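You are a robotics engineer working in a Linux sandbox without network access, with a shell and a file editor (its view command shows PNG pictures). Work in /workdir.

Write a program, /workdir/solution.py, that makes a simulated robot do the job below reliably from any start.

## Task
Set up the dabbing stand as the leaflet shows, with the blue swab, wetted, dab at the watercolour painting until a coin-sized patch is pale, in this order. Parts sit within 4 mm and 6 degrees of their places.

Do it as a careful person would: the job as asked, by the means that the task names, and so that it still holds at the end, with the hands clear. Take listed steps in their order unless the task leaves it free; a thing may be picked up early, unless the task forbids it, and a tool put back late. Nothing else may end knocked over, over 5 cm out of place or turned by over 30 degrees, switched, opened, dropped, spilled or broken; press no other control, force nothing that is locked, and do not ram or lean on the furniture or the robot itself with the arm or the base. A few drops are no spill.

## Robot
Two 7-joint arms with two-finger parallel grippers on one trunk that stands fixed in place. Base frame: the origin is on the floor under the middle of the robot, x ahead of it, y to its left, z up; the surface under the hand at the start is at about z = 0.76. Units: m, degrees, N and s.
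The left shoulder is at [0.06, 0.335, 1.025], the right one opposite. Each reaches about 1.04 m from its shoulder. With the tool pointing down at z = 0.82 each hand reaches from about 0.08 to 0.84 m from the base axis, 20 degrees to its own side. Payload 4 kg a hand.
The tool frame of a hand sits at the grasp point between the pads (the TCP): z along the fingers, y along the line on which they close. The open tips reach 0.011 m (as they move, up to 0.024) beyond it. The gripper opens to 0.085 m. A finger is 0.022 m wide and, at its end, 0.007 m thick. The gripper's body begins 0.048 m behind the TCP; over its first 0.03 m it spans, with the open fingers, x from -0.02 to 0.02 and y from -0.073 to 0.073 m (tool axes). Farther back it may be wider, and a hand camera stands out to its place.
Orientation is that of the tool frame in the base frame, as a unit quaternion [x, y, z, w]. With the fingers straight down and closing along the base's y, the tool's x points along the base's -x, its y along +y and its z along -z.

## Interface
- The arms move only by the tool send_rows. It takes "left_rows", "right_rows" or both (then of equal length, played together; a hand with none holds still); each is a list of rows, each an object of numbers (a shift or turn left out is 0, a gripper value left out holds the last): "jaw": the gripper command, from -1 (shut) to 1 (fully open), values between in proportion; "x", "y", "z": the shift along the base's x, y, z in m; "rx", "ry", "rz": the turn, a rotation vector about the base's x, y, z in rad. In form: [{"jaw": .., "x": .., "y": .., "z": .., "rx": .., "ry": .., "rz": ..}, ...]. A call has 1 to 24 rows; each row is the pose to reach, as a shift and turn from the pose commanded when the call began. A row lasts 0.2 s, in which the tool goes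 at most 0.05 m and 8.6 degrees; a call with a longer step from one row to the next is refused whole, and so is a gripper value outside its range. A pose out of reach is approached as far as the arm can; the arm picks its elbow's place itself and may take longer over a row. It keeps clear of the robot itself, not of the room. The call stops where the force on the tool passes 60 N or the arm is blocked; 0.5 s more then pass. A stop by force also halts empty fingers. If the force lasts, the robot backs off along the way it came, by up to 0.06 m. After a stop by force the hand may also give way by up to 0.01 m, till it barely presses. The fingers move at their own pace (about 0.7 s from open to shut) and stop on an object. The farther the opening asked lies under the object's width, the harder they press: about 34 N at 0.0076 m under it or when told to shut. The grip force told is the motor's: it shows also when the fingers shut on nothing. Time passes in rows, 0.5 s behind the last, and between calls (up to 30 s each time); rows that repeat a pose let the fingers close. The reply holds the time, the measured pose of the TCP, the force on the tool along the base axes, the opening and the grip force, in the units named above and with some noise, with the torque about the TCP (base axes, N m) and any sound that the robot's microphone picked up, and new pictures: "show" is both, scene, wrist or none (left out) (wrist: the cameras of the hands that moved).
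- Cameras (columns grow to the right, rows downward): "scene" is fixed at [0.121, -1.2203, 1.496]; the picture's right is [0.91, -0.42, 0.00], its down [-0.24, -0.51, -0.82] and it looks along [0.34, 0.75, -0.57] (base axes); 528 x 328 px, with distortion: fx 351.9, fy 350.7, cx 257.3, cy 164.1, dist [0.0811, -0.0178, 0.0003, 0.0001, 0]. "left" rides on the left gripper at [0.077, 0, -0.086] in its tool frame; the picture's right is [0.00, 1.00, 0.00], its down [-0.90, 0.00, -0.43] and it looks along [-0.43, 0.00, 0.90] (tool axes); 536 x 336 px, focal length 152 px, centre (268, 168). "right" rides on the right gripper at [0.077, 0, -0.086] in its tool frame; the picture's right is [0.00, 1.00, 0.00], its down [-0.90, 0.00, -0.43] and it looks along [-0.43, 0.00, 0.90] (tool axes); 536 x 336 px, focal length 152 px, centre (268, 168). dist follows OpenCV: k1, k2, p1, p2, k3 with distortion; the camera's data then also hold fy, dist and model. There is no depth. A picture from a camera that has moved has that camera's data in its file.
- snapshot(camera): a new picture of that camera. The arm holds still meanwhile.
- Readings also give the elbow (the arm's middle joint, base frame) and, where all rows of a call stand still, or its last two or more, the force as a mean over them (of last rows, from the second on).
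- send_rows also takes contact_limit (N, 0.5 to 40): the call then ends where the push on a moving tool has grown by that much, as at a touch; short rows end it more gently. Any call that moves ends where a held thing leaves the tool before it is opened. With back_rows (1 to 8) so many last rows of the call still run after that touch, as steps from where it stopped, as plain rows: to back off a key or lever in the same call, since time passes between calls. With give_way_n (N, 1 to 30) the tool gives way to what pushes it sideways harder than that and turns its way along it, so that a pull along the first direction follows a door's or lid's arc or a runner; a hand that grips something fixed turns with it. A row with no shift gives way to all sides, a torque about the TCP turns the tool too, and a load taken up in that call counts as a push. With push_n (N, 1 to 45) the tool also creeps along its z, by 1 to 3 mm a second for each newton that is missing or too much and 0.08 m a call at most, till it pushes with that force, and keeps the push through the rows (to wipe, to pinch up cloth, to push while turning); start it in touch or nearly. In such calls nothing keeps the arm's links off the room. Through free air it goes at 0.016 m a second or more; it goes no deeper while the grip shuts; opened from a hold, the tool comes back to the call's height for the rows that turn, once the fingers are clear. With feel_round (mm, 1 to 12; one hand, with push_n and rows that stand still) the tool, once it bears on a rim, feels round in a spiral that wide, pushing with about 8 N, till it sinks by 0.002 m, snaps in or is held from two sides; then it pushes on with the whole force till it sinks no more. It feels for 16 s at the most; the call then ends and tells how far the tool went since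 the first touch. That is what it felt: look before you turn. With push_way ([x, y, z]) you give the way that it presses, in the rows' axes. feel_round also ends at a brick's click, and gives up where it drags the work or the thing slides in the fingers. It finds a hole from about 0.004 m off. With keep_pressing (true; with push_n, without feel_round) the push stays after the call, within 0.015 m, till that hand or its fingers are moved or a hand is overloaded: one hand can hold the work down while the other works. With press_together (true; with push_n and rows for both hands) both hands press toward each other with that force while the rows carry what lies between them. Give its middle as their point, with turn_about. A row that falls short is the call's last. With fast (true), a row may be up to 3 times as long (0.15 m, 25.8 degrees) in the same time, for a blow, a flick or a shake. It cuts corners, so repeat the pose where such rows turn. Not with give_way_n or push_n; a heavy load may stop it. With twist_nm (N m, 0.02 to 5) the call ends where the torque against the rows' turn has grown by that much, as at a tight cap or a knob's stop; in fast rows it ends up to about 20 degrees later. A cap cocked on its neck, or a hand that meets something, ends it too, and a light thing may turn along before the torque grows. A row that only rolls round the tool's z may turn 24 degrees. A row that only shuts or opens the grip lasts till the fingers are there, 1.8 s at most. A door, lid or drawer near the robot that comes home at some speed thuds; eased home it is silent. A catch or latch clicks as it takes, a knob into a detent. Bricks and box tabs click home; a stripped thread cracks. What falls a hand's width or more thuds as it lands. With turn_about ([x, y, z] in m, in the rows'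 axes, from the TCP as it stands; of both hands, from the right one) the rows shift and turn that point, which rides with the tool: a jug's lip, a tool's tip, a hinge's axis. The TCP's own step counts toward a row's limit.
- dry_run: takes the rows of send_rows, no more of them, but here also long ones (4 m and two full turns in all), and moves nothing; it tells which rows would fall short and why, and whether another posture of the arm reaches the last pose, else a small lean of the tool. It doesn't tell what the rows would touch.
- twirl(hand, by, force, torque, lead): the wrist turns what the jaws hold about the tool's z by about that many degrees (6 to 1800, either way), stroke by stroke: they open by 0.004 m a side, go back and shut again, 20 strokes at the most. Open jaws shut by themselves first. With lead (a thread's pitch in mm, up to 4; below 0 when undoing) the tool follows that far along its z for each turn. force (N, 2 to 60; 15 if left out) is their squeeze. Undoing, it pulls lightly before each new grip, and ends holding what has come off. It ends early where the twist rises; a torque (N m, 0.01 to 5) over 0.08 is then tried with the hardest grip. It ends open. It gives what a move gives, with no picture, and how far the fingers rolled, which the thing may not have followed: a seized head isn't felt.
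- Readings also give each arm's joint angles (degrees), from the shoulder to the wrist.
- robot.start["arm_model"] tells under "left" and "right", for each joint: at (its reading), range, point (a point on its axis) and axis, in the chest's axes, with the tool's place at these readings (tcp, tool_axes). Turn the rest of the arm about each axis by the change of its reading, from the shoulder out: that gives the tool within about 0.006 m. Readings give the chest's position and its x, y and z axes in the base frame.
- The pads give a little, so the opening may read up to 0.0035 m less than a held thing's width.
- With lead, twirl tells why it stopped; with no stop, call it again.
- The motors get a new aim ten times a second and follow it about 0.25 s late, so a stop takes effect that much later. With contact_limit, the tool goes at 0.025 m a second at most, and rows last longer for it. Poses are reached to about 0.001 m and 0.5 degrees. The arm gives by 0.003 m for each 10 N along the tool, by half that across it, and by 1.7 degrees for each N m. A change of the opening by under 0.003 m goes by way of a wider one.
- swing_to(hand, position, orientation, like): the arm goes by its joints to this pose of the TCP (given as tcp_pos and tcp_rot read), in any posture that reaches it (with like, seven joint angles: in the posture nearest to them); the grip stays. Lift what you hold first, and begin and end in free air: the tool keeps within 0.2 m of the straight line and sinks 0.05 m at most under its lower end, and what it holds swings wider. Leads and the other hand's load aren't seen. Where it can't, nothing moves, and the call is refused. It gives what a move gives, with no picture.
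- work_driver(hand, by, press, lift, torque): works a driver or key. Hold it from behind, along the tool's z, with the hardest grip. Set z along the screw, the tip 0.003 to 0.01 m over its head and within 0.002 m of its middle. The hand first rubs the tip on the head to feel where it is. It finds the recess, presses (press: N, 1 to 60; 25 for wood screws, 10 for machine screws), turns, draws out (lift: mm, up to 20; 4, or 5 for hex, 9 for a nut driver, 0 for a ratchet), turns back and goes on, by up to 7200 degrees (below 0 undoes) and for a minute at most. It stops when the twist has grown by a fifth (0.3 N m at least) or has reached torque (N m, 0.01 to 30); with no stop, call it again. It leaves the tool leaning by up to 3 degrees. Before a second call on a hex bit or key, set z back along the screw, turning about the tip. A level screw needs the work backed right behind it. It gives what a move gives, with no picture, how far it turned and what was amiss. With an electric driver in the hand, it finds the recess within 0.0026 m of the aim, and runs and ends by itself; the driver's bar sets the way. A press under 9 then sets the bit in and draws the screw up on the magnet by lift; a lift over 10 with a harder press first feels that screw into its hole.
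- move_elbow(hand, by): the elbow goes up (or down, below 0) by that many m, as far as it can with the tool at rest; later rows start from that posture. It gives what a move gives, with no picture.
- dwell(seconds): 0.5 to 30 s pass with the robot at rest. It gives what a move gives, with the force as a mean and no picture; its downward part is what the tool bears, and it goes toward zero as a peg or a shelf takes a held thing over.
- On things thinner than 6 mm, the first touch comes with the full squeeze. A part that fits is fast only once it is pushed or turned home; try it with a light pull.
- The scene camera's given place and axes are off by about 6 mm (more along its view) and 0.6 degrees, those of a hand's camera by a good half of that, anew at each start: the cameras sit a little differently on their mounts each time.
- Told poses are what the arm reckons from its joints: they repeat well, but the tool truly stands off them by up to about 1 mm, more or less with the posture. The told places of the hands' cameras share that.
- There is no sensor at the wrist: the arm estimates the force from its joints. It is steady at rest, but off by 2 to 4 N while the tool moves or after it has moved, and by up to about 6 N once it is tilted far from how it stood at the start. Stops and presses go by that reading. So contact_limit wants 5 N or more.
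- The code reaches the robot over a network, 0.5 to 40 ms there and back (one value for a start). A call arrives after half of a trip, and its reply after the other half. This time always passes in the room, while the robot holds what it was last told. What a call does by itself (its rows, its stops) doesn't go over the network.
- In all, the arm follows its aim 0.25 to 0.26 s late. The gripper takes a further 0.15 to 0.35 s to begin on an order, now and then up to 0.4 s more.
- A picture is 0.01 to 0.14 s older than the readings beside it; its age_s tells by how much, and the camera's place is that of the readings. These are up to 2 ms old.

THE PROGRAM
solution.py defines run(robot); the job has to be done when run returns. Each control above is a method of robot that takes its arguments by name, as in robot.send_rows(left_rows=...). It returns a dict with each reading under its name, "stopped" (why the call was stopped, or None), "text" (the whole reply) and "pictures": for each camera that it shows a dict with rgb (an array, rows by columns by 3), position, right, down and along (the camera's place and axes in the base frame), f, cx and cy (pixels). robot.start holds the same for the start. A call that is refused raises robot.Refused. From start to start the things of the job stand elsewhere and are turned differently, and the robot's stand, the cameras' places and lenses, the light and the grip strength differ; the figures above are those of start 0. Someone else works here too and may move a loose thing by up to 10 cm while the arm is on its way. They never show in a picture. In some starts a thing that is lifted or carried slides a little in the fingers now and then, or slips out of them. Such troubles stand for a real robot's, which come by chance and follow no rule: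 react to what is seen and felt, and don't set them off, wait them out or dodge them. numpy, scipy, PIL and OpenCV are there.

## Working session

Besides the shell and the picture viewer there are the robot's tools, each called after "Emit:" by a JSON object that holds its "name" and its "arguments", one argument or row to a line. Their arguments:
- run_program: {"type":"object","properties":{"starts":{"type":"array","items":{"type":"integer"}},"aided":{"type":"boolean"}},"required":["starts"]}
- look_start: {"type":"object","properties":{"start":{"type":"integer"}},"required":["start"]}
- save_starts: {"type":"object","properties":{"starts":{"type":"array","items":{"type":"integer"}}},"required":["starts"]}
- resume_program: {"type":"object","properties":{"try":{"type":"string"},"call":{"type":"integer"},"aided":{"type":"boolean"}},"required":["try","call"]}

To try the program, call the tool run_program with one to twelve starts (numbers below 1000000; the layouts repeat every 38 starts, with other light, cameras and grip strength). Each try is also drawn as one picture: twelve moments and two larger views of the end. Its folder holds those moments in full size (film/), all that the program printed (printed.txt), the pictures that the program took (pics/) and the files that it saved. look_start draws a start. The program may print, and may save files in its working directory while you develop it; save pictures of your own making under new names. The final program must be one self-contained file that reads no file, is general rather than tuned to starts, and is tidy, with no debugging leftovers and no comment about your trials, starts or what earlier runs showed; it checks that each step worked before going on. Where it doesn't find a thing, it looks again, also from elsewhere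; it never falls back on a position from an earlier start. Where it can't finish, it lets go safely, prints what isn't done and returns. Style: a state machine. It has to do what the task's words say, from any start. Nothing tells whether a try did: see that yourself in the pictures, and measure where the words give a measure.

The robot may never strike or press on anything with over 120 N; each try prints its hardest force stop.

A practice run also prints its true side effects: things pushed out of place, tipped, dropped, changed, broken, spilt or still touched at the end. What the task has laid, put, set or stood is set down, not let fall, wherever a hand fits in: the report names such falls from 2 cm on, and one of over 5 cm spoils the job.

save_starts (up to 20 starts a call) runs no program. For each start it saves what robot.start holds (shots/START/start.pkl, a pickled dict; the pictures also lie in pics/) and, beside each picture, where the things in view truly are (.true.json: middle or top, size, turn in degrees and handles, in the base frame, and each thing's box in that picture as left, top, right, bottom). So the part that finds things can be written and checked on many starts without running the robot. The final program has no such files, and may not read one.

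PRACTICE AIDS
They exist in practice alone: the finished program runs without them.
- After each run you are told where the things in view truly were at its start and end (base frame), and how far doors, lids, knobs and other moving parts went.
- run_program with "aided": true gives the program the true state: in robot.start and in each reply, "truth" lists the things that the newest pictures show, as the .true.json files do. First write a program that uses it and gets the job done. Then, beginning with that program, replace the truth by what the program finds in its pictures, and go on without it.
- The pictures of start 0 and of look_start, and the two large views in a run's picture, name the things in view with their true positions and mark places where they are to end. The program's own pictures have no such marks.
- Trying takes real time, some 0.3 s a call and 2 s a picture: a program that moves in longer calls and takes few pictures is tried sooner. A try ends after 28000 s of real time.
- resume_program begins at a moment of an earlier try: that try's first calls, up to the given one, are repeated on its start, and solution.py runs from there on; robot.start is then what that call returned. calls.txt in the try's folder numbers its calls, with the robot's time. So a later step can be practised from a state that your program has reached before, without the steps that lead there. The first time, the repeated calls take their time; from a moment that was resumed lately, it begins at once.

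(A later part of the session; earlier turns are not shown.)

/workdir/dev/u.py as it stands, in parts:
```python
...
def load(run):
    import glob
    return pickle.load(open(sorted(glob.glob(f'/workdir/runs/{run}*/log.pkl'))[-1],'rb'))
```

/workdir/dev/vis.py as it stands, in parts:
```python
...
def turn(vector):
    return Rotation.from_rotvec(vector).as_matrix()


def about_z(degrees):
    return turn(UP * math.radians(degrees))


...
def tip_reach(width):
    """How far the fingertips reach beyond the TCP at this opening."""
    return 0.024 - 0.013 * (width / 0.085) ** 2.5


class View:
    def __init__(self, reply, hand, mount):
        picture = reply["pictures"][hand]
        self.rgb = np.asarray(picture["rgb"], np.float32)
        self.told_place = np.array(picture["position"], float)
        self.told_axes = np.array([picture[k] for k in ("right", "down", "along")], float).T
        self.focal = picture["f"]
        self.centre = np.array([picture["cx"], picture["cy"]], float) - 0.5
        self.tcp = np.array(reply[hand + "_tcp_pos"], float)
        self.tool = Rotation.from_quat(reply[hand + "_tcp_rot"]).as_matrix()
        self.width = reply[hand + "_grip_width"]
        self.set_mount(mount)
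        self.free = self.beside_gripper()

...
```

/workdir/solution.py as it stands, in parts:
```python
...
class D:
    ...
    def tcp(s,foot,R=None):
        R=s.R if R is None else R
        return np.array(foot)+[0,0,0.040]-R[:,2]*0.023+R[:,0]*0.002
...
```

View /workdir/v/a.png

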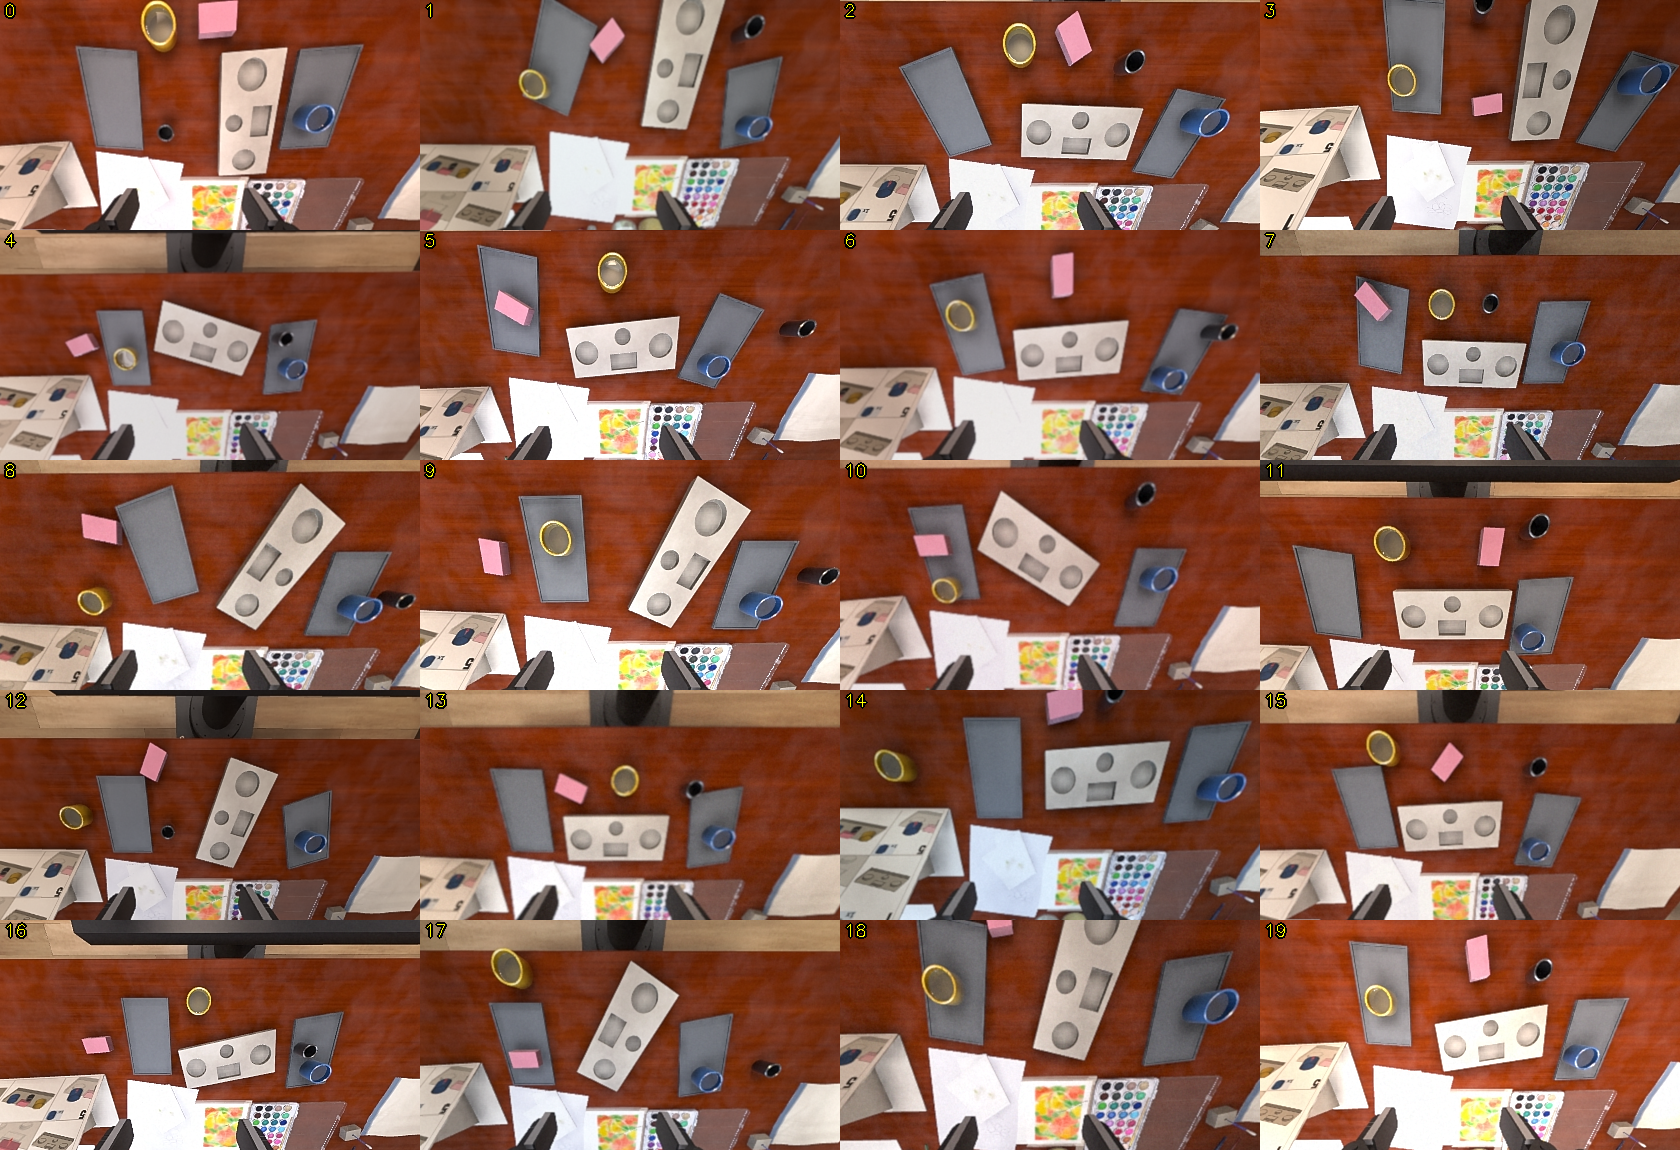

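```bash
cd /workdir/dev; python3 - <<'E'
from u import *
s=start(0)
for j in s['arm_model']['right']['joints'] if 'joints' in s['arm_model']['right'] else [s['arm_model']['right']]: print(j)
print([ (k,v) for k,v in s['pictures']['right'].items() if k!='rgb'])
E
cat > motion.py <<'E'
def pointing(yaw, tilt=0.0):
    """Tool axes with the fingers down, turned by yaw, and their tips swung forward by tilt."""
    return about_z(yaw) @ turn([0, -math.radians(tilt), 0]) @ np.diag([-1.0, 1.0, -1.0])


def jaw_for(opening):
    return float(np.clip(2 * opening / 0.085 - 1, -1, 1))


class Arm:
    def __init__(self, robot, hand):
        self.robot, self.hand = robot, hand
        self.side = 1 if hand == "left" else -1
        self.shoulder = np.array([0.06, 0.335 * self.side, 1.025])
        self.mount = np.zeros(7)
        self.read(robot.start)
        self.aim, self.aim_tool = self.tcp.copy(), self.tool.copy()
        self.yaw, self.tilt = 0.0, 0.0

    def read(self, reply):
        self.reply = reply
        self.tcp = np.array(reply[self.hand + "_tcp_pos"], float)
        self.tool = Rotation.from_quat(reply[self.hand + "_tcp_rot"]).as_matrix()
        self.width = reply[self.hand + "_grip_width"]

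    def rows(self, poses, jaw=None):
        rows = []
        for place, yaw, tilt in poses:
            rotation = Rotation.from_matrix(pointing(yaw, tilt) @ self.aim_tool.T).as_rotvec()
            row = dict(zip(("x", "y", "z", "rx", "ry", "rz"), map(float, np.r_[place - self.aim, rotation])))
            rows.append(row if jaw is None else {**row, "jaw": jaw})
        return rows

    def follow(self, poses, jaw=None, show="none", **options):
        for first in range(0, len(poses), 24):
            batch = poses[first:first + 24]
            last = first + 24 >= len(poses)
            self.read(self.robot.send_rows(**{self.hand + "_rows": self.rows(batch, jaw)},
                                           show=show if last else "none", **options))
            self.aim, self.yaw, self.tilt = batch[-1]
            self.aim_tool = pointing(self.yaw, self.tilt)
            if self.reply["stopped"] or "push_n" in options:
                self.aim, self.aim_tool = self.tcp.copy(), self.tool.copy()
                return False
        return True

    def path(self, place=None, yaw=None, tilt=None, step=0.045, ease=False):
        start = np.r_[self.aim, self.yaw, self.tilt]
        end = np.r_[self.aim if place is None else place, self.yaw if yaw is None else yaw,
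                    self.tilt if tilt is None else tilt]
        count = max(np.linalg.norm((end - start)[:3]) / step, np.linalg.norm((end - start)[3:]) / 7, 1)
        count = math.ceil(count * (1.5 if ease else 1))
        shares = np.arange(1, count + 1) / count
        if ease:
            shares = shares ** 2 * (3 - 2 * shares)
        return [(p[:3], p[3], p[4]) for p in start + shares[:, None] * (end - start)]

    def move(self, place=None, yaw=None, tilt=None, step=0.045, ease=False, rest=0, **options):
        poses = self.path(place, yaw, tilt, step, ease)
        return self.follow(poses + poses[-1:] * rest, **options)

    def bearing(self, place):
        return math.degrees(math.atan2(*(place - self.shoulder)[1::-1]))

    def span(self, place):
        return float(np.linalg.norm((place - self.shoulder)[:2]))
E
cat > rec.py <<'E'
import pickle
class Rec:
    """dev only: records replies with pictures"""
    def __init__(s,r):
        s.r=r; s.start=r.start; s.Refused=r.Refused; s.log=[]; s.tag=''; s.T={}; s.n=0; s.note(r.start)
    def note(s,o):
        for t in o.get('truth',[]) or []:
            if isinstance(t,dict): s.T[t['name']]=t
        if o.get('pictures'): s.log.append((s.tag,{k:v for k,v in o.items() if k!='text'}))
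        return o
    def __getattr__(s,n):
        f=getattr(s.r,n)
        return lambda **k: s.note(f(**k))
    def dump(s): pickle.dump(s.log,open('log.pkl','wb'))
E
cat > a1.py <<'E'
PARTS=[('pink blotting block','B',.028,.036,.012,(0,.027)),('black swab pot','P',.040,.034,.018,(0,-.028)),('yellow rinse cup','Y',.044,.052,.020,(-.085,0)),('blue water cup','W',.044,.052,.020,(.085,0))]
def run(robot):
    r=Rec(robot)
    try: job(r)
    finally: r.dump()
def job(r):
    A={h:Arm(r,h) for h in('left','right')}
    def look(a,tag,*p,**k):
        r.tag=tag; ok=a.move(*p,rest=1,show='wrist',**k)
        e=np.linalg.norm(a.tcp-a.aim)
        if not ok or e>.002: print('!!',tag,a.hand,a.reply['stopped'],round(e,4))
    park=lambda a:a.move(np.array([.36,.42*a.side,1.06]),20*a.side,0)
    for a in A.values(): look(a,'survey',np.array([.40,.22*a.side,1.06]),0)
    park(A['left'])
    for h in('right','left'):
        a=A[h]; c=np.array(r.T['stone dabbing stand']['centre'])*[1,1,0]; b=a.bearing(c)
        for k,(dy,z,t,back) in enumerate([(15,.96,0,0),(15,.875,0,0),(15,.90,30,.05),(85,.90,0,0),(160,.875,0,0)]):
            y=b+a.side*dy
            look(a,'cal',c+[0,0,z]-about_z(y)[:,0]*back,y,t)
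        a.move(c+[0,0,1.0],b+a.side*15); park(a)
    last=None
    for name,s,H,Wd,deep,off in PARTS:
        t=r.T[name]; c=np.array(t['centre']); st=r.T['stone dabbing stand']
        goal=np.array(st['centre'])+about_z(st['yaw'])@[*off,0]
        a=min(A.values(),key=lambda a:max(a.span(c),a.span(goal)))
        if last and last is not a: last.move(last.aim*[1,1,0]+[0,0,1.0]); park(last)
        last=a
        others=[np.array(r.T[n]['centre']) for n,*_ in PARTS if n!=name]
        def rel(y,p): return a.side*(y-a.bearing(p))
        def cost(y):
            R=about_z(y); d=min([np.linalg.norm((c+R[:,1]*sg*.045-o)[:2]) for o in others for sg in(-1,1)])
            return abs(rel(y,c)-60)+(1000 if not 5<rel(y,c)<260 else 0)+max(0,.06-d)*1e4
        if s=='B':
            g=min([t['yaw']+180*k for k in range(-3,4)],key=cost); p=min([st['yaw']+180*k for k in range(-3,4)],key=lambda y:abs(rel(y,goal)-97))
        else:
            g=min(range(-270,271,15),key=cost); p=g if rel(g,goal)>10 else a.bearing(goal)+a.side*10
        reach=tip_reach(Wd)
        a.move(np.r_[a.aim[:2],max(a.aim[2],.93)])
        look(a,s+' high',np.r_[c[:2]+about_z(g)[:2,0]*.04,.93],g,jaw=jaw_for(Wd+.026))
        for k in range(3):
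            c=np.array(r.T[name]['centre']); top=r.T[name]['foot_top_z'][1]
            if s=='B': g+=(r.T[name]['yaw']-g+90)%180-90
            look(a,s+' hover',np.r_[c[:2],top+.05],g)
            if np.linalg.norm(np.array(r.T[name]['centre'])-c)<.002: break
            print('moved',s,c,r.T[name]['centre'])
        z=top-deep+reach
        look(a,s+' open',np.r_[c[:2],z],step=.01,contact_limit=10)
        if np.linalg.norm(np.array(r.T[name]['centre'])-c)>.002: print('moved late',s,c,r.T[name]['centre'])
        look(a,s+' shut',jaw=-1); w=a.width
        foot=top-H; up=z+.83-foot
        look(a,s+' lift',np.r_[c[:2],up],step=.02,ease=True)
        st=r.T['stone dabbing stand']; goal=np.array(st['centre'])+about_z(st['yaw'])@[*off,0]
        look(a,s+' over',np.r_[goal[:2],up],p,step=.035,ease=True)
        d=np.array(r.T[name]['centre'])-a.tcp; 
        look(a,s+' near',np.r_[goal[:2],z-foot+.790],step=.015)
        d=np.array(r.T[name]['centre'])-a.tcp
        r.tag=s+' in'; a.move(np.r_[goal[:2],z-foot+.764],step=.004,contact_limit=8,show='wrist')
        z1=a.tcp[2]
        print(s,a.hand[0],'g%d p%d w%.4f/%.4f'%(g,p,w,a.width),'inhand',np.round(d*1e3,1),'foot %.4f'%(z1-z+foot),'F',a.reply[a.hand+'_contact_force'],(a.reply['stopped'] or '')[:60])
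        a.move(rest=1); z2=a.tcp[2]
        look(a,s+' free',jaw=jaw_for(Wd+.016)); z3=a.tcp[2]
        want=a.aim+[0,0,.05]
        look(a,s+' after',want,step=.02)
        t=r.T[name]
        print('   dz %.1f %.1f err'%((z2-z1)*1e3,(z3-z1)*1e3),np.round((a.tcp-want)*1e3,1),'->',np.round((np.array(t['centre'])-goal)[:2]*1e3,1),t['foot_top_z'][0],t['tilt'],'t%.0f'%a.reply['clock'])
    a.move(a.aim*[1,1,0]+[0,0,1.0]); park(a)
    a=A['left']
    look(a,'far',np.array([.60,.25,1.02]),0,0,jaw=1)
    look(a,'far',np.array([.62,.25,1.0]),0,35)
    c=np.array(r.T['blue swab']['centre']); y=a.bearing(c); R=pointing(y,35)
    g=c+[0,0,.003]-R[:,2]*.023+R[:,0]*.002
    look(a,'swab far',g-R[:,2]*.10,y,35)
    look(a,'swab near',g-R[:,2]*.045,y,35,jaw=-.3)
    a.move(g-R[:,2]*.15); park(a)
    a=A['right']
    look(a,'paint far',np.array([.62,-.15,1.0]),0,0,jaw=1)
    look(a,'paint far',np.array([.68,-.15,.90]),0,0)
E
cat vis.py motion.py rec.py a1.py > ../solution.py; python3 -c "import ast;ast.parse(open('/workdir/solution.py').read())"
```

```text
{'at': [-22.21, 32.45, -60.36, 84.46, 28.33, 79.46, 140.54], 'range': [[-175.0, 175.0], [-126.0, 126.0], [-175.0, 175.0], [2.0, 145.0], [-175.0, 175.0], [-117.0, 117.0], [-175.0, 175.0]], 'point': [[0.06, -0.33, -0.1284], [0.058, -0.335, 0.0], [0.1601, -0.3836, 0.1775], [0.2615, -0.4215, 0.358], [0.4166, -0.2867, 0.3229], [0.497, -0.2205, 0.3036], [0.4969, -0.2203, 0.1361]], 'axis': [[0.0, 0.0, 1.0], [0.378, 0.9258, 0.0], [-0.4968, 0.2028, -0.8438], [-0.4921, 0.7351, 0.4664], [-0.7595, -0.6243, 0.1826], [-0.635, 0.7725, -0.0001], [-0.0003, -0.0001, 1.0]], 'slides': [False, False, False, False, False, False, False], 'tcp': [0.4969, -0.2203, -0.0059], 'tool_axes': [[-1.0, 0.0006, -0.0003], [0.0006, 1.0, 0.0001], [0.0003, 0.0001, -1.0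]]}
[('position', array([ 0.42  , -0.2201,  1.1042])), ('right', array([5.e-04, 1.e+00, 2.e-03])), ('down', array([ 0.9027, -0.0014,  0.4304])), ('along', array([ 0.4304,  0.0015, -0.9027])), ('f', 151.5), ('cx', 268.0), ('cy', 168.0), ('age_s', 0.088)]
```

Emit:
{"name": "run_program", "arguments": {
  "starts": [1,8,14,26],
  "aided": true
}}

```text
start 1: the program ran to its end; ended at 150 s after 77 calls; force stops 0; side effects: none; picture: runs/014_start1/film.png
truly, at the start (base frame, m): stone dabbing stand middle [0.357, -0.095, 0.772], turned -5.0 degrees; pink blotting block middle [0.308, -0.247, 0.774], turned -47.0 degrees; yellow rinse cup middle [0.387, -0.401, 0.788], turned -97.0 degrees; blue water cup middle [0.476, 0.11, 0.788], turned -77.0 degrees; black swab pot middle [0.291, 0.029, 0.78], turned 70.0 degrees; blue swab middle [0.692, 0.352, 0.803], turned -96.0 degrees; watercolour painting middle [0.679, -0.172, 0.761], its own corners [[0.577, -0.024, 0.76], [0.577, -0.32, 0.76], [0.78, -0.32, 0.76], [0.78, -0.024, 0.76]], 100% lying open; blue cup board middle [0.435, 0.101, 0.765], turned -77.0 degrees; folded paper towel middle [0.593, -0.288, 0.763], its own corners [[0.517, -0.341, 0.761], [0.588, -0.383, 0.761], [0.586, -0.382, 0.761], [0.516, -0.34, 0.761]], 35% lying open; paint box lid middle [0.7, 0.211, 0.763], turned to 180.0 degrees (shut 0.0, open 180.0); stone swab holder middle [0.692, 0.352, 0.772], turned -96.0 degrees; yellow cup board middle [0.344, -0.356, 0.765], turned -115.0 degrees; bottom strip of masking tape middle [0.577, -0.106, 0.76], its own corners [[0.565, -0.016, 0.76], [0.565, -0.196, 0.76], [0.589, -0.195, 0.761], [0.588, -0.016, 0.76]], 100% lying open; pencil sketch of a flower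 middle [0.655, -0.316, 0.76], its own corners [[0.528, -0.186, 0.76], [0.495, -0.398, 0.76], [0.78, -0.447, 0.76], [0.819, -0.229, 0.76]], 100% lying open; round brush no. 6 middle [0.711, 0.12, 0.77], turned -1.0 degrees; painting rag middle [0.597, 0.508, 0.761], its own corners [[0.479, 0.627, 0.761], [0.486, 0.389, 0.761], [0.707, 0.394, 0.761], [0.7, 0.631, 0.761]], 100% lying open
truly, at the end (base frame, m): stone dabbing stand middle [0.357, -0.095, 0.772], turned -5.0 degrees; pink blotting block middle [0.359, -0.068, 0.786], turned -5.0 degrees; yellow rinse cup middle [0.273, -0.088, 0.794], turned -98.0 degrees; blue water cup middle [0.468, 0.031, 0.787], turned -76.0 degrees; black swab pot middle [0.355, -0.123, 0.792], turned 71.0 degrees; blue swab middle [0.692, 0.352, 0.803], turned -96.0 degrees; watercolour painting middle [0.679, -0.172, 0.761], its own corners [[0.577, -0.024, 0.76], [0.577, -0.32, 0.76], [0.78, -0.32, 0.76], [0.78, -0.024, 0.76]], 100% lying open; right strip of masking tape middle [0.678, -0.176, 0.761], its own corners [[0.578, -0.166, 0.76], [0.578, -0.189, 0.761], [0.778, -0.187, 0.761], [0.779, -0.164, 0.76]], 100% lying open; used cotton swab middle [0.649, -0.061, 0.765], turned -62.0 degrees; bottom strip of masking tape middle [0.577, -0.106, 0.76], its own corners [[0.565, -0.016, 0.76], [0.565, -0.196, 0.76], [0.589, -0.195, 0.761], [0.588, -0.016, 0.76]], 100% lying open; top strip of masking tape middle [0.78, -0.098, 0.76], its own corners [[0.768, -0.013, 0.76], [0.769, -0.18, 0.761], [0.791, -0.188, 0.76], [0.793, -0.012, 0.76]], 100% lying open; left strip of masking tape middle [0.694, -0.026, 0.761], its own corners [[0.566, -0.014, 0.76], [0.566, -0.039, 0.76], [0.817, -0.036, 0.76], [0.826, -0.013, 0.76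]], 100% lying open; faceted jar of clean water middle [0.842, -0.187, 0.81], turned -78.0 degrees; dimpled rinse jar middle [0.835, -0.091, 0.81], turned -78.0 degrees; folded paper towel middle [0.593, -0.288, 0.763], its own corners [[0.517, -0.341, 0.761], [0.588, -0.383, 0.761], [0.586, -0.382, 0.761], [0.516, -0.34, 0.761]], 35% lying open; pencil sketch of a flower middle [0.655, -0.316, 0.76], its own corners [[0.528, -0.186, 0.76], [0.495, -0.398, 0.76], [0.78, -0.447, 0.76], [0.819, -0.229, 0.76]], 100% lying open
truly, parts that move: paint box lid turns from 0 (shut) to 180 (open) degrees: 180 at the start, 180 to 180 on the way, 180 at the end
B r g-47 p-5 w0.0359/0.0359 inhand [ -0.3  -0.3 -24.4] foot 0.7724 F [-0.7, 0.2, 2.8] stopped in row 7 (right hand): the force on the tool changed
   dz 0.2 0.1 err [-0.2  0.4  0.1] -> [-0.4  0.1] 0.772 0 t65
P r g0 p0 w0.0336/0.0336 inhand [  0.3  -1.1 -24.8] foot 0.7719 F [-0.7, 0.5, 0.5] stopped in row 7 (right hand): the force on the tool changed
   dz 0.0 0.0 err [-0.4 -0.4  0.1] -> [ 0.4 -0.1] 0.772 0 t83
Y r g-75 p-75 w0.0512/0.0512 inhand [  0.2  -1.  -22.8] foot 0.7720 F [-0.6, 0.4, 3.2] stopped in row 7 (right hand): the force on the tool changed
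   dz 0.0 0.2 err [0.  0.3 0.1] -> [ 0.7 -0.4] 0.772 0 t105
!! W over left None 0.1387
!! W near left None 0.1391
W l g30 p30 w0.0512/0.0512 inhand [  0.    0.3 -21.9] foot 0.7701 F [-1.6, -0.9, 2.4] stopped in row 7 (left hand): the force on the tool changed 
   dz 0.5 0.5 err [-0.7  0.2 -0. ] -> [ 26.3 133.4] 0.759 15 t130
!! far left None 0.0448
!! far left None 0.0444
!! swab far left None 0.0441
!! swab near left None 0.0448

start 8: the program ran to its end; ended at 162 s after 81 calls; force stops 0; side effects: none; picture: runs/014_start8/film.png
truly, at the start (base frame, m): stone dabbing stand middle [0.418, -0.109, 0.772], turned 150.0 degrees; pink blotting block middle [0.348, -0.444, 0.774], turned 79.0 degrees; yellow rinse cup middle [0.481, -0.487, 0.782], turned 175.0 degrees; blue water cup middle [0.496, 0.091, 0.788], turned -169.0 degrees; black swab pot middle [0.479, 0.171, 0.78], turned -24.0 degrees; blue swab middle [0.738, 0.281, 0.803], turned -72.0 degrees; watercolour painting middle [0.729, -0.222, 0.761], its own corners [[0.627, -0.074, 0.76], [0.627, -0.37, 0.76], [0.83, -0.37, 0.76], [0.83, -0.074, 0.76]], 100% lying open; yellow cup board middle [0.387, -0.337, 0.765], turned -74.0 degrees; blue cup board middle [0.48, 0.07, 0.765], turned -90.0 degrees; folded paper towel middle [0.643, -0.338, 0.763], its own corners [[0.567, -0.391, 0.761], [0.638, -0.434, 0.761], [0.636, -0.432, 0.761], [0.566, -0.39, 0.761]], 35% lying open; bottom strip of masking tape middle [0.627, -0.156, 0.76], its own corners [[0.615, -0.066, 0.76], [0.615, -0.246, 0.76], [0.639, -0.245, 0.761], [0.638, -0.066, 0.76]], 100% lying open; pencil sketch of a flower middle [0.705, -0.366, 0.76], its own corners [[0.578, -0.236, 0.76], [0.545, -0.448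, 0.76], [0.83, -0.497, 0.76], [0.869, -0.279, 0.76]], 100% lying open; stone swab holder middle [0.738, 0.281, 0.772], turned -72.0 degrees; paint box lid middle [0.75, 0.161, 0.763], turned to 180.0 degrees (shut 0.0, open 180.0); used cotton swab middle [0.699, -0.111, 0.765], turned -62.0 degrees; painting rag middle [0.647, 0.458, 0.761], its own corners [[0.528, 0.576, 0.761], [0.536, 0.339, 0.761], [0.757, 0.344, 0.761], [0.75, 0.581, 0.761]], 100% lying open
truly, at the end (base frame, m): stone dabbing stand middle [0.418, -0.109, 0.772], turned 150.0 degrees; pink blotting block middle [0.404, -0.132, 0.786], turned 151.0 degrees; yellow rinse cup middle [0.492, -0.152, 0.794], turned 175.0 degrees; blue water cup middle [0.344, -0.066, 0.794], turned -168.0 degrees; black swab pot middle [0.431, -0.085, 0.792], turned -24.0 degrees; blue swab middle [0.738, 0.281, 0.803], turned -72.0 degrees; watercolour painting middle [0.729, -0.222, 0.761], its own corners [[0.627, -0.074, 0.76], [0.627, -0.37, 0.76], [0.83, -0.37, 0.76], [0.83, -0.074, 0.76]], 100% lying open; used cotton swab middle [0.699, -0.111, 0.765], turned -62.0 degrees; bottom strip of masking tape middle [0.627, -0.156, 0.76], its own corners [[0.615, -0.066, 0.76], [0.615, -0.246, 0.76], [0.639, -0.245, 0.761], [0.638, -0.066, 0.76]], 100% lying open; right strip of masking tape middle [0.728, -0.226, 0.761], its own corners [[0.628, -0.216, 0.76], [0.628, -0.239, 0.761], [0.828, -0.237, 0.761], [0.829, -0.214, 0.76]], 100% lying open; left strip of masking tape middle [0.744, -0.076, 0.761], its own corners [[0.616, -0.064, 0.76], [0.616, -0.089, 0.76], [0.867, -0.086, 0.76], [0.876, -0.063, 0.76]], 100% lying open; top strip of masking tape middle [0.83, -0.148, 0.76], its own corners [[0.818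, -0.063, 0.76], [0.819, -0.23, 0.761], [0.841, -0.238, 0.76], [0.843, -0.062, 0.76]], 100% lying open; watercolour paint box middle [0.753, 0.009, 0.767], turned -89.0 degrees; dimpled rinse jar middle [0.885, -0.141, 0.81], turned -78.0 degrees; folded paper towel middle [0.643, -0.338, 0.763], its own corners [[0.567, -0.391, 0.761], [0.638, -0.434, 0.761], [0.636, -0.432, 0.761], [0.566, -0.39, 0.761]], 35% lying open; faceted jar of clean water middle [0.892, -0.237, 0.81], turned -78.0 degrees
truly, parts that move: paint box lid turns from 0 (shut) to 180 (open) degrees: 180 at the start, 180 to 180 on the way, 180 at the end
B r g-101 p-30 w0.0360/0.0360 inhand [ -0.7  -0.9 -31.4] foot 0.7792 F [-2.8, -0.8, 2.4] stopped in row 5 (right hand): the force on the tool changed
   dz 0.0 0.0 err [-0.2  0.3  0.1] -> [-0.5  0.4] 0.772 0 t66
P l g60 p60 w0.0336/0.0336 inhand [  0.1  -0.3 -24.4] foot 0.7722 F [-0.5, 0.6, 0.2] stopped in row 7 (left hand): the force on the tool changed 
   dz 0.1 0.0 err [ 0.4  0.4 -0.1] -> [-1.  -0.2] 0.772 0 t90
Y r g-75 p-75 w0.0516/0.0516 inhand [ -0.1  -0.7 -22.3] foot 0.7716 F [-1.8, 0.2, 1.0] stopped in row 7 (right hand): the force on the tool changed
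   dz 0.0 0.1 err [0.4 0.2 0.2] -> [ 0.4 -0.5] 0.772 0 t117
W l g30 p30 w0.0516/0.0516 inhand [  0.   -0.5 -22.4] foot 0.7723 F [-0.3, -0.8, -0.5] stopped in row 7 (left hand): the force on the tool changed 
   dz 0.3 0.0 err [-0.6  0.7  0.1] -> [-0.4  0.5] 0.772 0 t142

start 14: the program ran to its end; ended at 156 s after 77 calls; force stops 0; side effects: none; picture: runs/014_start14/film.png
truly, at the start (base frame, m): stone dabbing stand middle [0.389, -0.09, 0.772], turned -87.0 degrees; pink blotting block middle [0.27, -0.184, 0.774], turned 101.0 degrees; yellow rinse cup middle [0.368, -0.522, 0.782], turned -97.0 degrees; blue water cup middle [0.41, 0.165, 0.788], turned 153.0 degrees; black swab pot middle [0.258, -0.103, 0.78], turned -52.0 degrees; blue swab middle [0.682, 0.343, 0.803], turned -71.0 degrees; watercolour painting middle [0.679, -0.172, 0.761], its own corners [[0.577, -0.024, 0.76], [0.577, -0.32, 0.76], [0.78, -0.32, 0.76], [0.78, -0.024, 0.76]], 100% lying open; folded paper towel middle [0.593, -0.288, 0.763], its own corners [[0.517, -0.341, 0.761], [0.588, -0.383, 0.761], [0.586, -0.382, 0.761], [0.516, -0.34, 0.761]], 35% lying open; yellow cup board middle [0.38, -0.32, 0.765], turned -90.0 degrees; blue cup board middle [0.391, 0.139, 0.765], turned -86.0 degrees; bottom strip of masking tape middle [0.577, -0.106, 0.76], its own corners [[0.565, -0.016, 0.76], [0.565, -0.196, 0.76], [0.589, -0.195, 0.761], [0.588, -0.016, 0.76]], 100% lying open; pencil sketch of a flower middle [0.655, -0.316, 0.76], its own corners [[0.528, -0.186, 0.76], [0.495, -0.398, 0.76], [0.78, -0.447, 0.76], [0.819, -0.229, 0.76]], 100% lying open; used cotton swab middle [0.649, -0.061, 0.765], turned -62.0 degrees; left strip of masking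 tape middle [0.694, -0.026, 0.761], its own corners [[0.566, -0.014, 0.76], [0.566, -0.039, 0.76], [0.817, -0.036, 0.76], [0.826, -0.013, 0.76]], 100% lying open; paint box lid middle [0.7, 0.211, 0.763], turned to 180.0 degrees (shut 0.0, open 180.0); stone swab holder middle [0.682, 0.343, 0.772], turned -71.0 degrees
truly, at the end (base frame, m): stone dabbing stand middle [0.389, -0.09, 0.772], turned -87.0 degrees; pink blotting block middle [0.417, -0.089, 0.786], turned 93.0 degrees; yellow rinse cup middle [0.385, -0.006, 0.794], turned -97.0 degrees; blue water cup middle [0.394, -0.175, 0.794], turned 153.0 degrees; black swab pot middle [0.361, -0.092, 0.792], turned -52.0 degrees; blue swab middle [0.682, 0.343, 0.803], turned -71.0 degrees; watercolour painting middle [0.679, -0.172, 0.761], its own corners [[0.577, -0.024, 0.76], [0.577, -0.32, 0.76], [0.78, -0.32, 0.76], [0.78, -0.024, 0.76]], 100% lying open; right strip of masking tape middle [0.678, -0.176, 0.761], its own corners [[0.578, -0.166, 0.76], [0.578, -0.189, 0.761], [0.778, -0.187, 0.761], [0.779, -0.164, 0.76]], 100% lying open; used cotton swab middle [0.649, -0.061, 0.765], turned -62.0 degrees; top strip of masking tape middle [0.78, -0.098, 0.76], its own corners [[0.768, -0.013, 0.76], [0.769, -0.18, 0.761], [0.791, -0.188, 0.76], [0.793, -0.012, 0.76]], 100% lying open; left strip of masking tape middle [0.694, -0.026, 0.761], its own corners [[0.566, -0.014, 0.76], [0.566, -0.039, 0.76], [0.817, -0.036, 0.76], [0.826, -0.013, 0.76]], 100% lying open; bottom strip of masking tape middle [0.577, -0.106, 0.76], its own corners [[0.565, -0.016, 0.76], [0.565, -0.196, 0.76], [0.589, -0.195, 0.761], [0.588, -0.016, 0.76]], 100% lying open; dimpled rinse jar middle [0.835, -0.091, 0.81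], turned -78.0 degrees; faceted jar of clean water middle [0.842, -0.187, 0.81], turned -78.0 degrees; folded paper towel middle [0.593, -0.288, 0.763], its own corners [[0.517, -0.341, 0.761], [0.588, -0.383, 0.761], [0.586, -0.382, 0.761], [0.516, -0.34, 0.761]], 35% lying open; pencil sketch of a flower middle [0.655, -0.316, 0.76], its own corners [[0.528, -0.186, 0.76], [0.495, -0.398, 0.76], [0.78, -0.447, 0.76], [0.819, -0.229, 0.76]], 100% lying open
truly, parts that move: paint box lid turns from 0 (shut) to 180 (open) degrees: 180 at the start, 180 to 180 on the way, 180 at the end
B r g-79 p-87 w0.0360/0.0360 inhand [  0.3  -0.4 -24.3] foot 0.7715 F [-0.1, 1.1, 1.5] stopped in row 7 (right hand): the force on the tool changed
   dz 0.2 0.2 err [-0.8  0.2  0.6] -> [ 1.  -0.4] 0.772 0 t64
P r g-15 p-15 w0.0339/0.0339 inhand [  0.2  -0.4 -24.4] foot 0.7724 F [0.1, -1.0, 1.1] stopped in row 7 (right hand): the force on the tool changed
   dz 0.0 0.1 err [-0.5 -0.2 -0.3] -> [-0.  -0.5] 0.772 0 t84
Y r g-90 p-90 w0.0516/0.0516 inhand [  0.4  -0.8 -23.1] foot 0.7725 F [1.2, -1.8, 1.3] stopped in row 7 (right hand): the force on the tool changed
   dz 0.2 0.1 err [ 0.3  0.2 -0.1] -> [ 0.4 -0.9] 0.772 0 t108
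W l g30 p30 w0.0516/0.0516 inhand [  0.1   0.2 -22.5] foot 0.7801 F [1.0, -1.4, -0.9] stopped in row 6 (left hand): the force on the tool changed 
   dz 0.9 0.4 err [-1.5 -0.6  0.4] -> [ 0.6 -0.1] 0.772 0 t135
!! far left None 0.0024
!! swab far left None 0.0021
!! swab near left None 0.002
!! paint far right None 0.0187
!! paint far right None 0.0181

start 26: the program ran to its end; ended at 157 s after 81 calls; force stops 0; side effects: none; picture: runs/014_start26/film.png
truly, at the start (base frame, m): stone dabbing stand middle [0.355, 0.006, 0.772], turned 120.0 degrees; pink blotting block middle [0.319, -0.229, 0.78], turned 88.0 degrees; yellow rinse cup middle [0.42, -0.223, 0.788], turned -98.0 degrees; blue water cup middle [0.43, 0.224, 0.788], turned -155.0 degrees; black swab pot middle [0.447, 0.387, 0.78], turned -55.0 degrees; blue swab middle [0.696, 0.437, 0.803], turned -88.0 degrees; watercolour painting middle [0.679, -0.072, 0.761], its own corners [[0.577, 0.076, 0.76], [0.577, -0.22, 0.76], [0.78, -0.22, 0.76], [0.78, 0.076, 0.76]], 100% lying open; bottom strip of masking tape middle [0.577, -0.006, 0.76], its own corners [[0.565, 0.084, 0.76], [0.565, -0.096, 0.76], [0.589, -0.095, 0.761], [0.588, 0.084, 0.76]], 100% lying open; yellow cup board middle [0.379, -0.217, 0.765], turned -98.0 degrees; folded paper towel middle [0.593, -0.188, 0.763], its own corners [[0.517, -0.241, 0.761], [0.588, -0.283, 0.761], [0.586, -0.282, 0.761], [0.516, -0.24, 0.761]], 35% lying open; stone swab holder middle [0.696, 0.437, 0.772], turned -88.0 degrees; painting rag middle [0.597, 0.608, 0.761], its own corners [[0.479, 0.727, 0.761], [0.486, 0.489, 0.761], [0.707, 0.494, 0.761], [0.7, 0.731, 0.761]], 100% lying open; blue cup board middle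 [0.435, 0.246, 0.765], turned -96.0 degrees; used cotton swab middle [0.649, 0.039, 0.765], turned -62.0 degrees; right strip of masking tape middle [0.678, -0.076, 0.761], its own corners [[0.578, -0.066, 0.76], [0.578, -0.089, 0.761], [0.778, -0.087, 0.761], [0.779, -0.064, 0.76]], 100% lying open; pencil sketch of a flower middle [0.655, -0.216, 0.76], its own corners [[0.528, -0.086, 0.76], [0.495, -0.298, 0.76], [0.78, -0.347, 0.76], [0.819, -0.129, 0.76]], 100% lying open
truly, at the end (base frame, m): stone dabbing stand middle [0.355, 0.006, 0.772], turned 120.0 degrees; pink blotting block middle [0.331, -0.007, 0.786], turned 120.0 degrees; yellow rinse cup middle [0.397, -0.068, 0.794], turned -97.0 degrees; blue water cup middle [0.43, 0.224, 0.788], turned -155.0 degrees; black swab pot middle [0.447, 0.387, 0.78], turned -55.0 degrees; blue swab middle [0.696, 0.437, 0.803], turned -88.0 degrees; watercolour painting middle [0.679, -0.072, 0.761], its own corners [[0.577, 0.076, 0.76], [0.577, -0.22, 0.76], [0.78, -0.22, 0.76], [0.78, 0.076, 0.76]], 100% lying open; pencil sketch of a flower middle [0.655, -0.216, 0.76], its own corners [[0.528, -0.086, 0.76], [0.495, -0.298, 0.76], [0.78, -0.347, 0.76], [0.819, -0.129, 0.76]], 100% lying open; right strip of masking tape middle [0.678, -0.076, 0.761], its own corners [[0.578, -0.066, 0.76], [0.578, -0.089, 0.761], [0.778, -0.087, 0.761], [0.779, -0.064, 0.76]], 100% lying open; folded paper towel middle [0.593, -0.188, 0.763], its own corners [[0.517, -0.241, 0.761], [0.588, -0.283, 0.761], [0.586, -0.282, 0.761], [0.516, -0.24, 0.761]], 35% lying open; small water mister middle [0.846, -0.204, 0.81], turned -90.0 degrees; faceted jar of clean water middle [0.842, -0.087, 0.81], turned -78.0 degrees;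 bottom strip of masking tape middle [0.577, -0.006, 0.76], its own corners [[0.565, 0.084, 0.76], [0.565, -0.096, 0.76], [0.589, -0.095, 0.761], [0.588, 0.084, 0.76]], 100% lying open; top strip of masking tape middle [0.78, 0.002, 0.76], its own corners [[0.768, 0.087, 0.76], [0.769, -0.08, 0.761], [0.791, -0.088, 0.76], [0.793, 0.088, 0.76]], 100% lying open; used cotton swab middle [0.649, 0.039, 0.765], turned -62.0 degrees; dimpled rinse jar middle [0.835, 0.009, 0.81], turned -78.0 degrees
truly, parts that move: paint box lid turns from 0 (shut) to 180 (open) degrees: 180 at the start, 180 to 180 on the way, 180 at the end; mister's pump head slides from 0 (shut) to 5 (open) mm: -0 at the start, -0 to -0 on the way, -0 at the end
!! cal left None 0.0369
!! cal left None 0.0446
B r g-92 p-60 w0.0360/0.0360 inhand [ -0.6  -0.5 -24.8] foot 0.7727 F [-0.4, -0.5, 0.1] stopped in row 7 (right hand): the force on the tool changed
   dz 0.0 0.0 err [ 0.4  0.2 -0.3] -> [-0.6  0.5] 0.772 0 t65
!! P high left None 0.0438
!! P hover left None 0.0445
!! P open left None 0.0442
!! P shut left None 0.0443
!! P lift left None 0.0438
!! P over left None 0.0439
!! P near left None 0.0439
P l g75 p75 w0.0000/0.0000 inhand [ 98.2 346.8 -79.1] foot 0.7887 F [-1.8, 2.3, 1.6] 
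!! P free left None 0.0438
!! P after left None 0.0445
   dz 0.3 0.4 err [-30.5  20.6  24.9] -> [ 67.8 367. ] 0.76 0 t91
Y r g-45 p-45 w0.0508/0.0508 inhand [ -0.2  -0.5 -21.6] foot 0.7718 F [-0.1, 0.7, 0.2] stopped in row 7 (right hand): the force on the tool changed
   dz 0.0 0.0 err [ 0.3  0.2 -0.3] -> [-0.5 -0.4] 0.772 0 t115
!! W high left None 0.0443
!! W hover left None 0.0452
!! W open left None 0.0445
!! W shut left None 0.0445
!! W lift left None 0.0444
!! W over left None 0.0446
!! W near left None 0.0446
W l g45 p45 w0.0000/0.0000 inhand [148.3 124.7 -71.8] foot 0.7891 F [-1.5, 0.2, 1.6] 
!! W free left None 0.0443
!! W after left None 0.0444
   dz 0.2 0.2 err [-31.2  19.4  24.9] -> [117.5 144.4] 0.766 0 t139
!! far left None 0.0443
!! far left None 0.0444
!! swab far left None 0.0446
!! swab near left None 0.0448
```

```bash
cd /workdir/dev; ls ../runs/014_start1; sed -n 1,12p ../runs/014_start26/calls.txt | cut -c1-300; python3 - <<'E'
from u import *
for run,h in(('014_start1','left'),('014_start26','left'),('014_start14','right')):
    print(run)
    for t,o in load(run):
        if h in o['pictures'] and h+'_tcp_pos' in o and (t[:1] in 'Wcsp') and t[2:] not in('open','shut','in','free','near','hover'): print('%-9s'%t,o[h+'_tcp_pos'],o[h+'_joint angles'],o[h+'_elbow'])
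E
```

```text
calls.txt
film
film.png
log.pkl
pics
printed.txt
solution.py
1 2.3 s send_rows
2 3.9 s send_rows
3 6.2 s send_rows
4 8.3 s send_rows
5 9.4 s send_rows
6 11.6 s send_rows
7 14.6 s send_rows
8 17.6 s send_rows
9 22.3 s send_rows
10 26.5 s send_rows
11 30.0 s send_rows
12 31.2 s send_rows
014_start1
          [0.4151, 0.1983, 1.0947] [-32.1, 26.8, -81.2, 86.0, 26.4, 89.7, 131.8] [0.2099, 0.437, 1.4032]
survey    [0.3992, 0.2207, 1.0605] [-39.8, 26.1, -84.1, 94.9, 26.2, 82.9, 132.9] [0.1899, 0.4531, 1.406]
cal       [0.3889, -0.0896, 0.9607] [21.9, 49.2, -65.1, 73.5, 43.8, 83.1, 134.3] [0.356, 0.221, 1.3041]
cal       [0.3889, -0.0892, 0.8753] [21.7, 54.8, -62.0, 81.2, 49.0, 73.2, 129.8] [0.38, 0.212, 1.272]
cal       [0.3489, -0.0594, 0.9004] [23.5, 30.3, -50.9, 120.5, 78.9, 37.0, 86.5] [0.254, 0.2541, 1.391]
cal       [0.3888, -0.0899, 0.9002] [27.8, 46.0, -45.8, 79.3, 33.6, 69.0, 70.4] [0.3281, 0.1971, 1.3201]
cal       [0.3886, -0.0907, 0.8749] [36.6, 42.7, -27.3, 81.5, 20.9, 61.0, 4.5] [0.291, 0.1658, 1.336]
W high    [0.4445, 0.1851, 0.9302] [-18.8, 33.9, -59.8, 101.9, 32.5, 63.4, 97.9] [0.275, 0.4121, 1.377]
W lift    [0.4091, 0.1657, 0.8742] [-12.7, 35.5, -55.3, 111.3, 36.7, 52.7, 88.8] [0.2919, 0.3911, 1.3709]
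W over    [0.3934, -0.1741, 0.8742] [37.3, 55.8, -45.6, 63.7, 38.1, 74.1, 70.9] [0.3393, 0.1261, 1.265]
W after   [0.3928, -0.1743, 0.8747] [37.3, 56.5, -46.3, 62.6, 38.2, 75.4, 71.1] [0.3411, 0.1251, 1.2611]
swab far  [0.6079, 0.3414, 0.9061] [-37.0, 35.4, -51.3, 115.5, 87.0, 27.2, 102.5] [0.2472, 0.481, 1.371]
swab near [0.6398, 0.3414, 0.8612] [-32.1, 42.9, -46.3, 112.0, 97.9, 27.8, 94.4] [0.2959, 0.4861, 1.3359]
014_start26
          [0.4888, 0.447, 1.0551] [16.0, 22.3, 47.0, 83.2, -16.3, 81.6, -148.7] [0.2199, 0.292, 1.4119]
survey    [0.3998, 0.2202, 1.0603] [81.5, 17.3, 83.4, 98.1, -17.5, 80.3, -175.3] [0.09, 0.2018, 1.4251]
cal       [0.3551, 0.0067, 0.9604] [93.9, 41.6, 80.8, 96.8, -42.1, 79.1, -153.1] [0.0509, 0.0462, 1.335]
cal       [0.3554, 0.0069, 0.8757] [90.7, 47.6, 73.9, 104.2, -49.6, 68.9, -147.6] [0.0661, 0.015, 1.3039]
cal       [0.3135, 0.034, 0.9003] [117.9, 23.4, 76.4, 139.3, -75.0, 15.6, -125.7] [-0.012, 0.173, 1.4088]
cal       [0.3243, 0.0264, 0.8999] [117.2, 36.9, 83.5, 126.2, -48.7, 36.7, -171.0] [-0.048, 0.096, 1.3572]
cal       [0.3242, 0.0264, 0.8999] [117.2, 36.8, 83.4, 126.3, -48.7, 36.6, -170.9] [-0.048, 0.0961, 1.3579]
W high    [0.4273, 0.2718, 0.955] [136.2, -16.8, 141.2, 114.2, -14.4, 52.4, -83.9] [0.157, 0.3989, 1.4289]
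W lift    [0.3997, 0.2438, 0.8999] [140.9, -19.7, 142.1, 124.5, -15.8, 38.4, -83.6] [0.178, 0.404, 1.4221]
W over    [0.2818, 0.0998, 0.8994] [159.5, -9.5, 129.3, 138.8, -25.1, 23.4, -105.9] [0.1259, 0.338, 1.4409]
W after   [0.2813, 0.099, 0.8831] [162.8, -13.4, 130.8, 140.4, -22.1, 17.9, -108.7] [0.153, 0.3419, 1.4349]
swab far  [0.5938, 0.4458, 0.9306] [123.2, -35.4, 135.2, 99.2, 3.4, 36.7, -38.2] [0.205, 0.522, 1.3699]
swab near [0.6249, 0.4506, 0.8859] [128.6, -41.7, 140.0, 96.3, 5.3, 32.3, -38.4] [0.2461, 0.5361, 1.342]
014_start14
          [0.4813, -0.2518, 1.0591] [-32.9, 34.4, -76.0, 82.8, 33.3, 88.1, 138.5] [0.25, -0.4649, 1.3751]
survey    [0.4003, -0.22, 1.0596] [-39.5, 25.7, -83.4, 95.0, 25.9, 82.5, 133.4] [0.189, -0.4511, 1.4069]
cal       [0.389, -0.09, 0.9598] [-9.1, 37.6, -72.9, 99.4, 37.6, 72.1, 128.6] [0.3069, -0.38, 1.3621]
cal       [0.389, -0.0901, 0.8752] [-5.0, 43.5, -65.4, 107.1, 45.6, 60.7, 122.3] [0.3441, -0.364, 1.334]
cal       [0.3427, -0.1087, 0.9] [6.1, 14.2, -50.8, 140.6, 83.6, 26.6, 71.7] [0.1581, -0.327, 1.4341]
cal       [0.3899, -0.0901, 0.9005] [2.3, 32.3, -49.1, 105.3, 29.0, 56.0, 67.8] [0.281, -0.329, 1.3829]
cal       [0.3895, -0.09, 0.8755] [16.7, 28.5, -26.7, 107.8, 16.8, 47.5, 4.6] [0.2522, -0.2792, 1.3959]
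paint far [0.6212, -0.1315, 0.9977] [-151.5, -43.8, -152.5, 52.9, -18.5, 86.7, 170.1] [0.3089, -0.175, 1.3261]
paint far [0.6818, -0.1321, 0.8977] [-155.8, -56.1, -154.6, 46.0, -21.0, 81.1, 171.0] [0.373, -0.17, 1.257]
```

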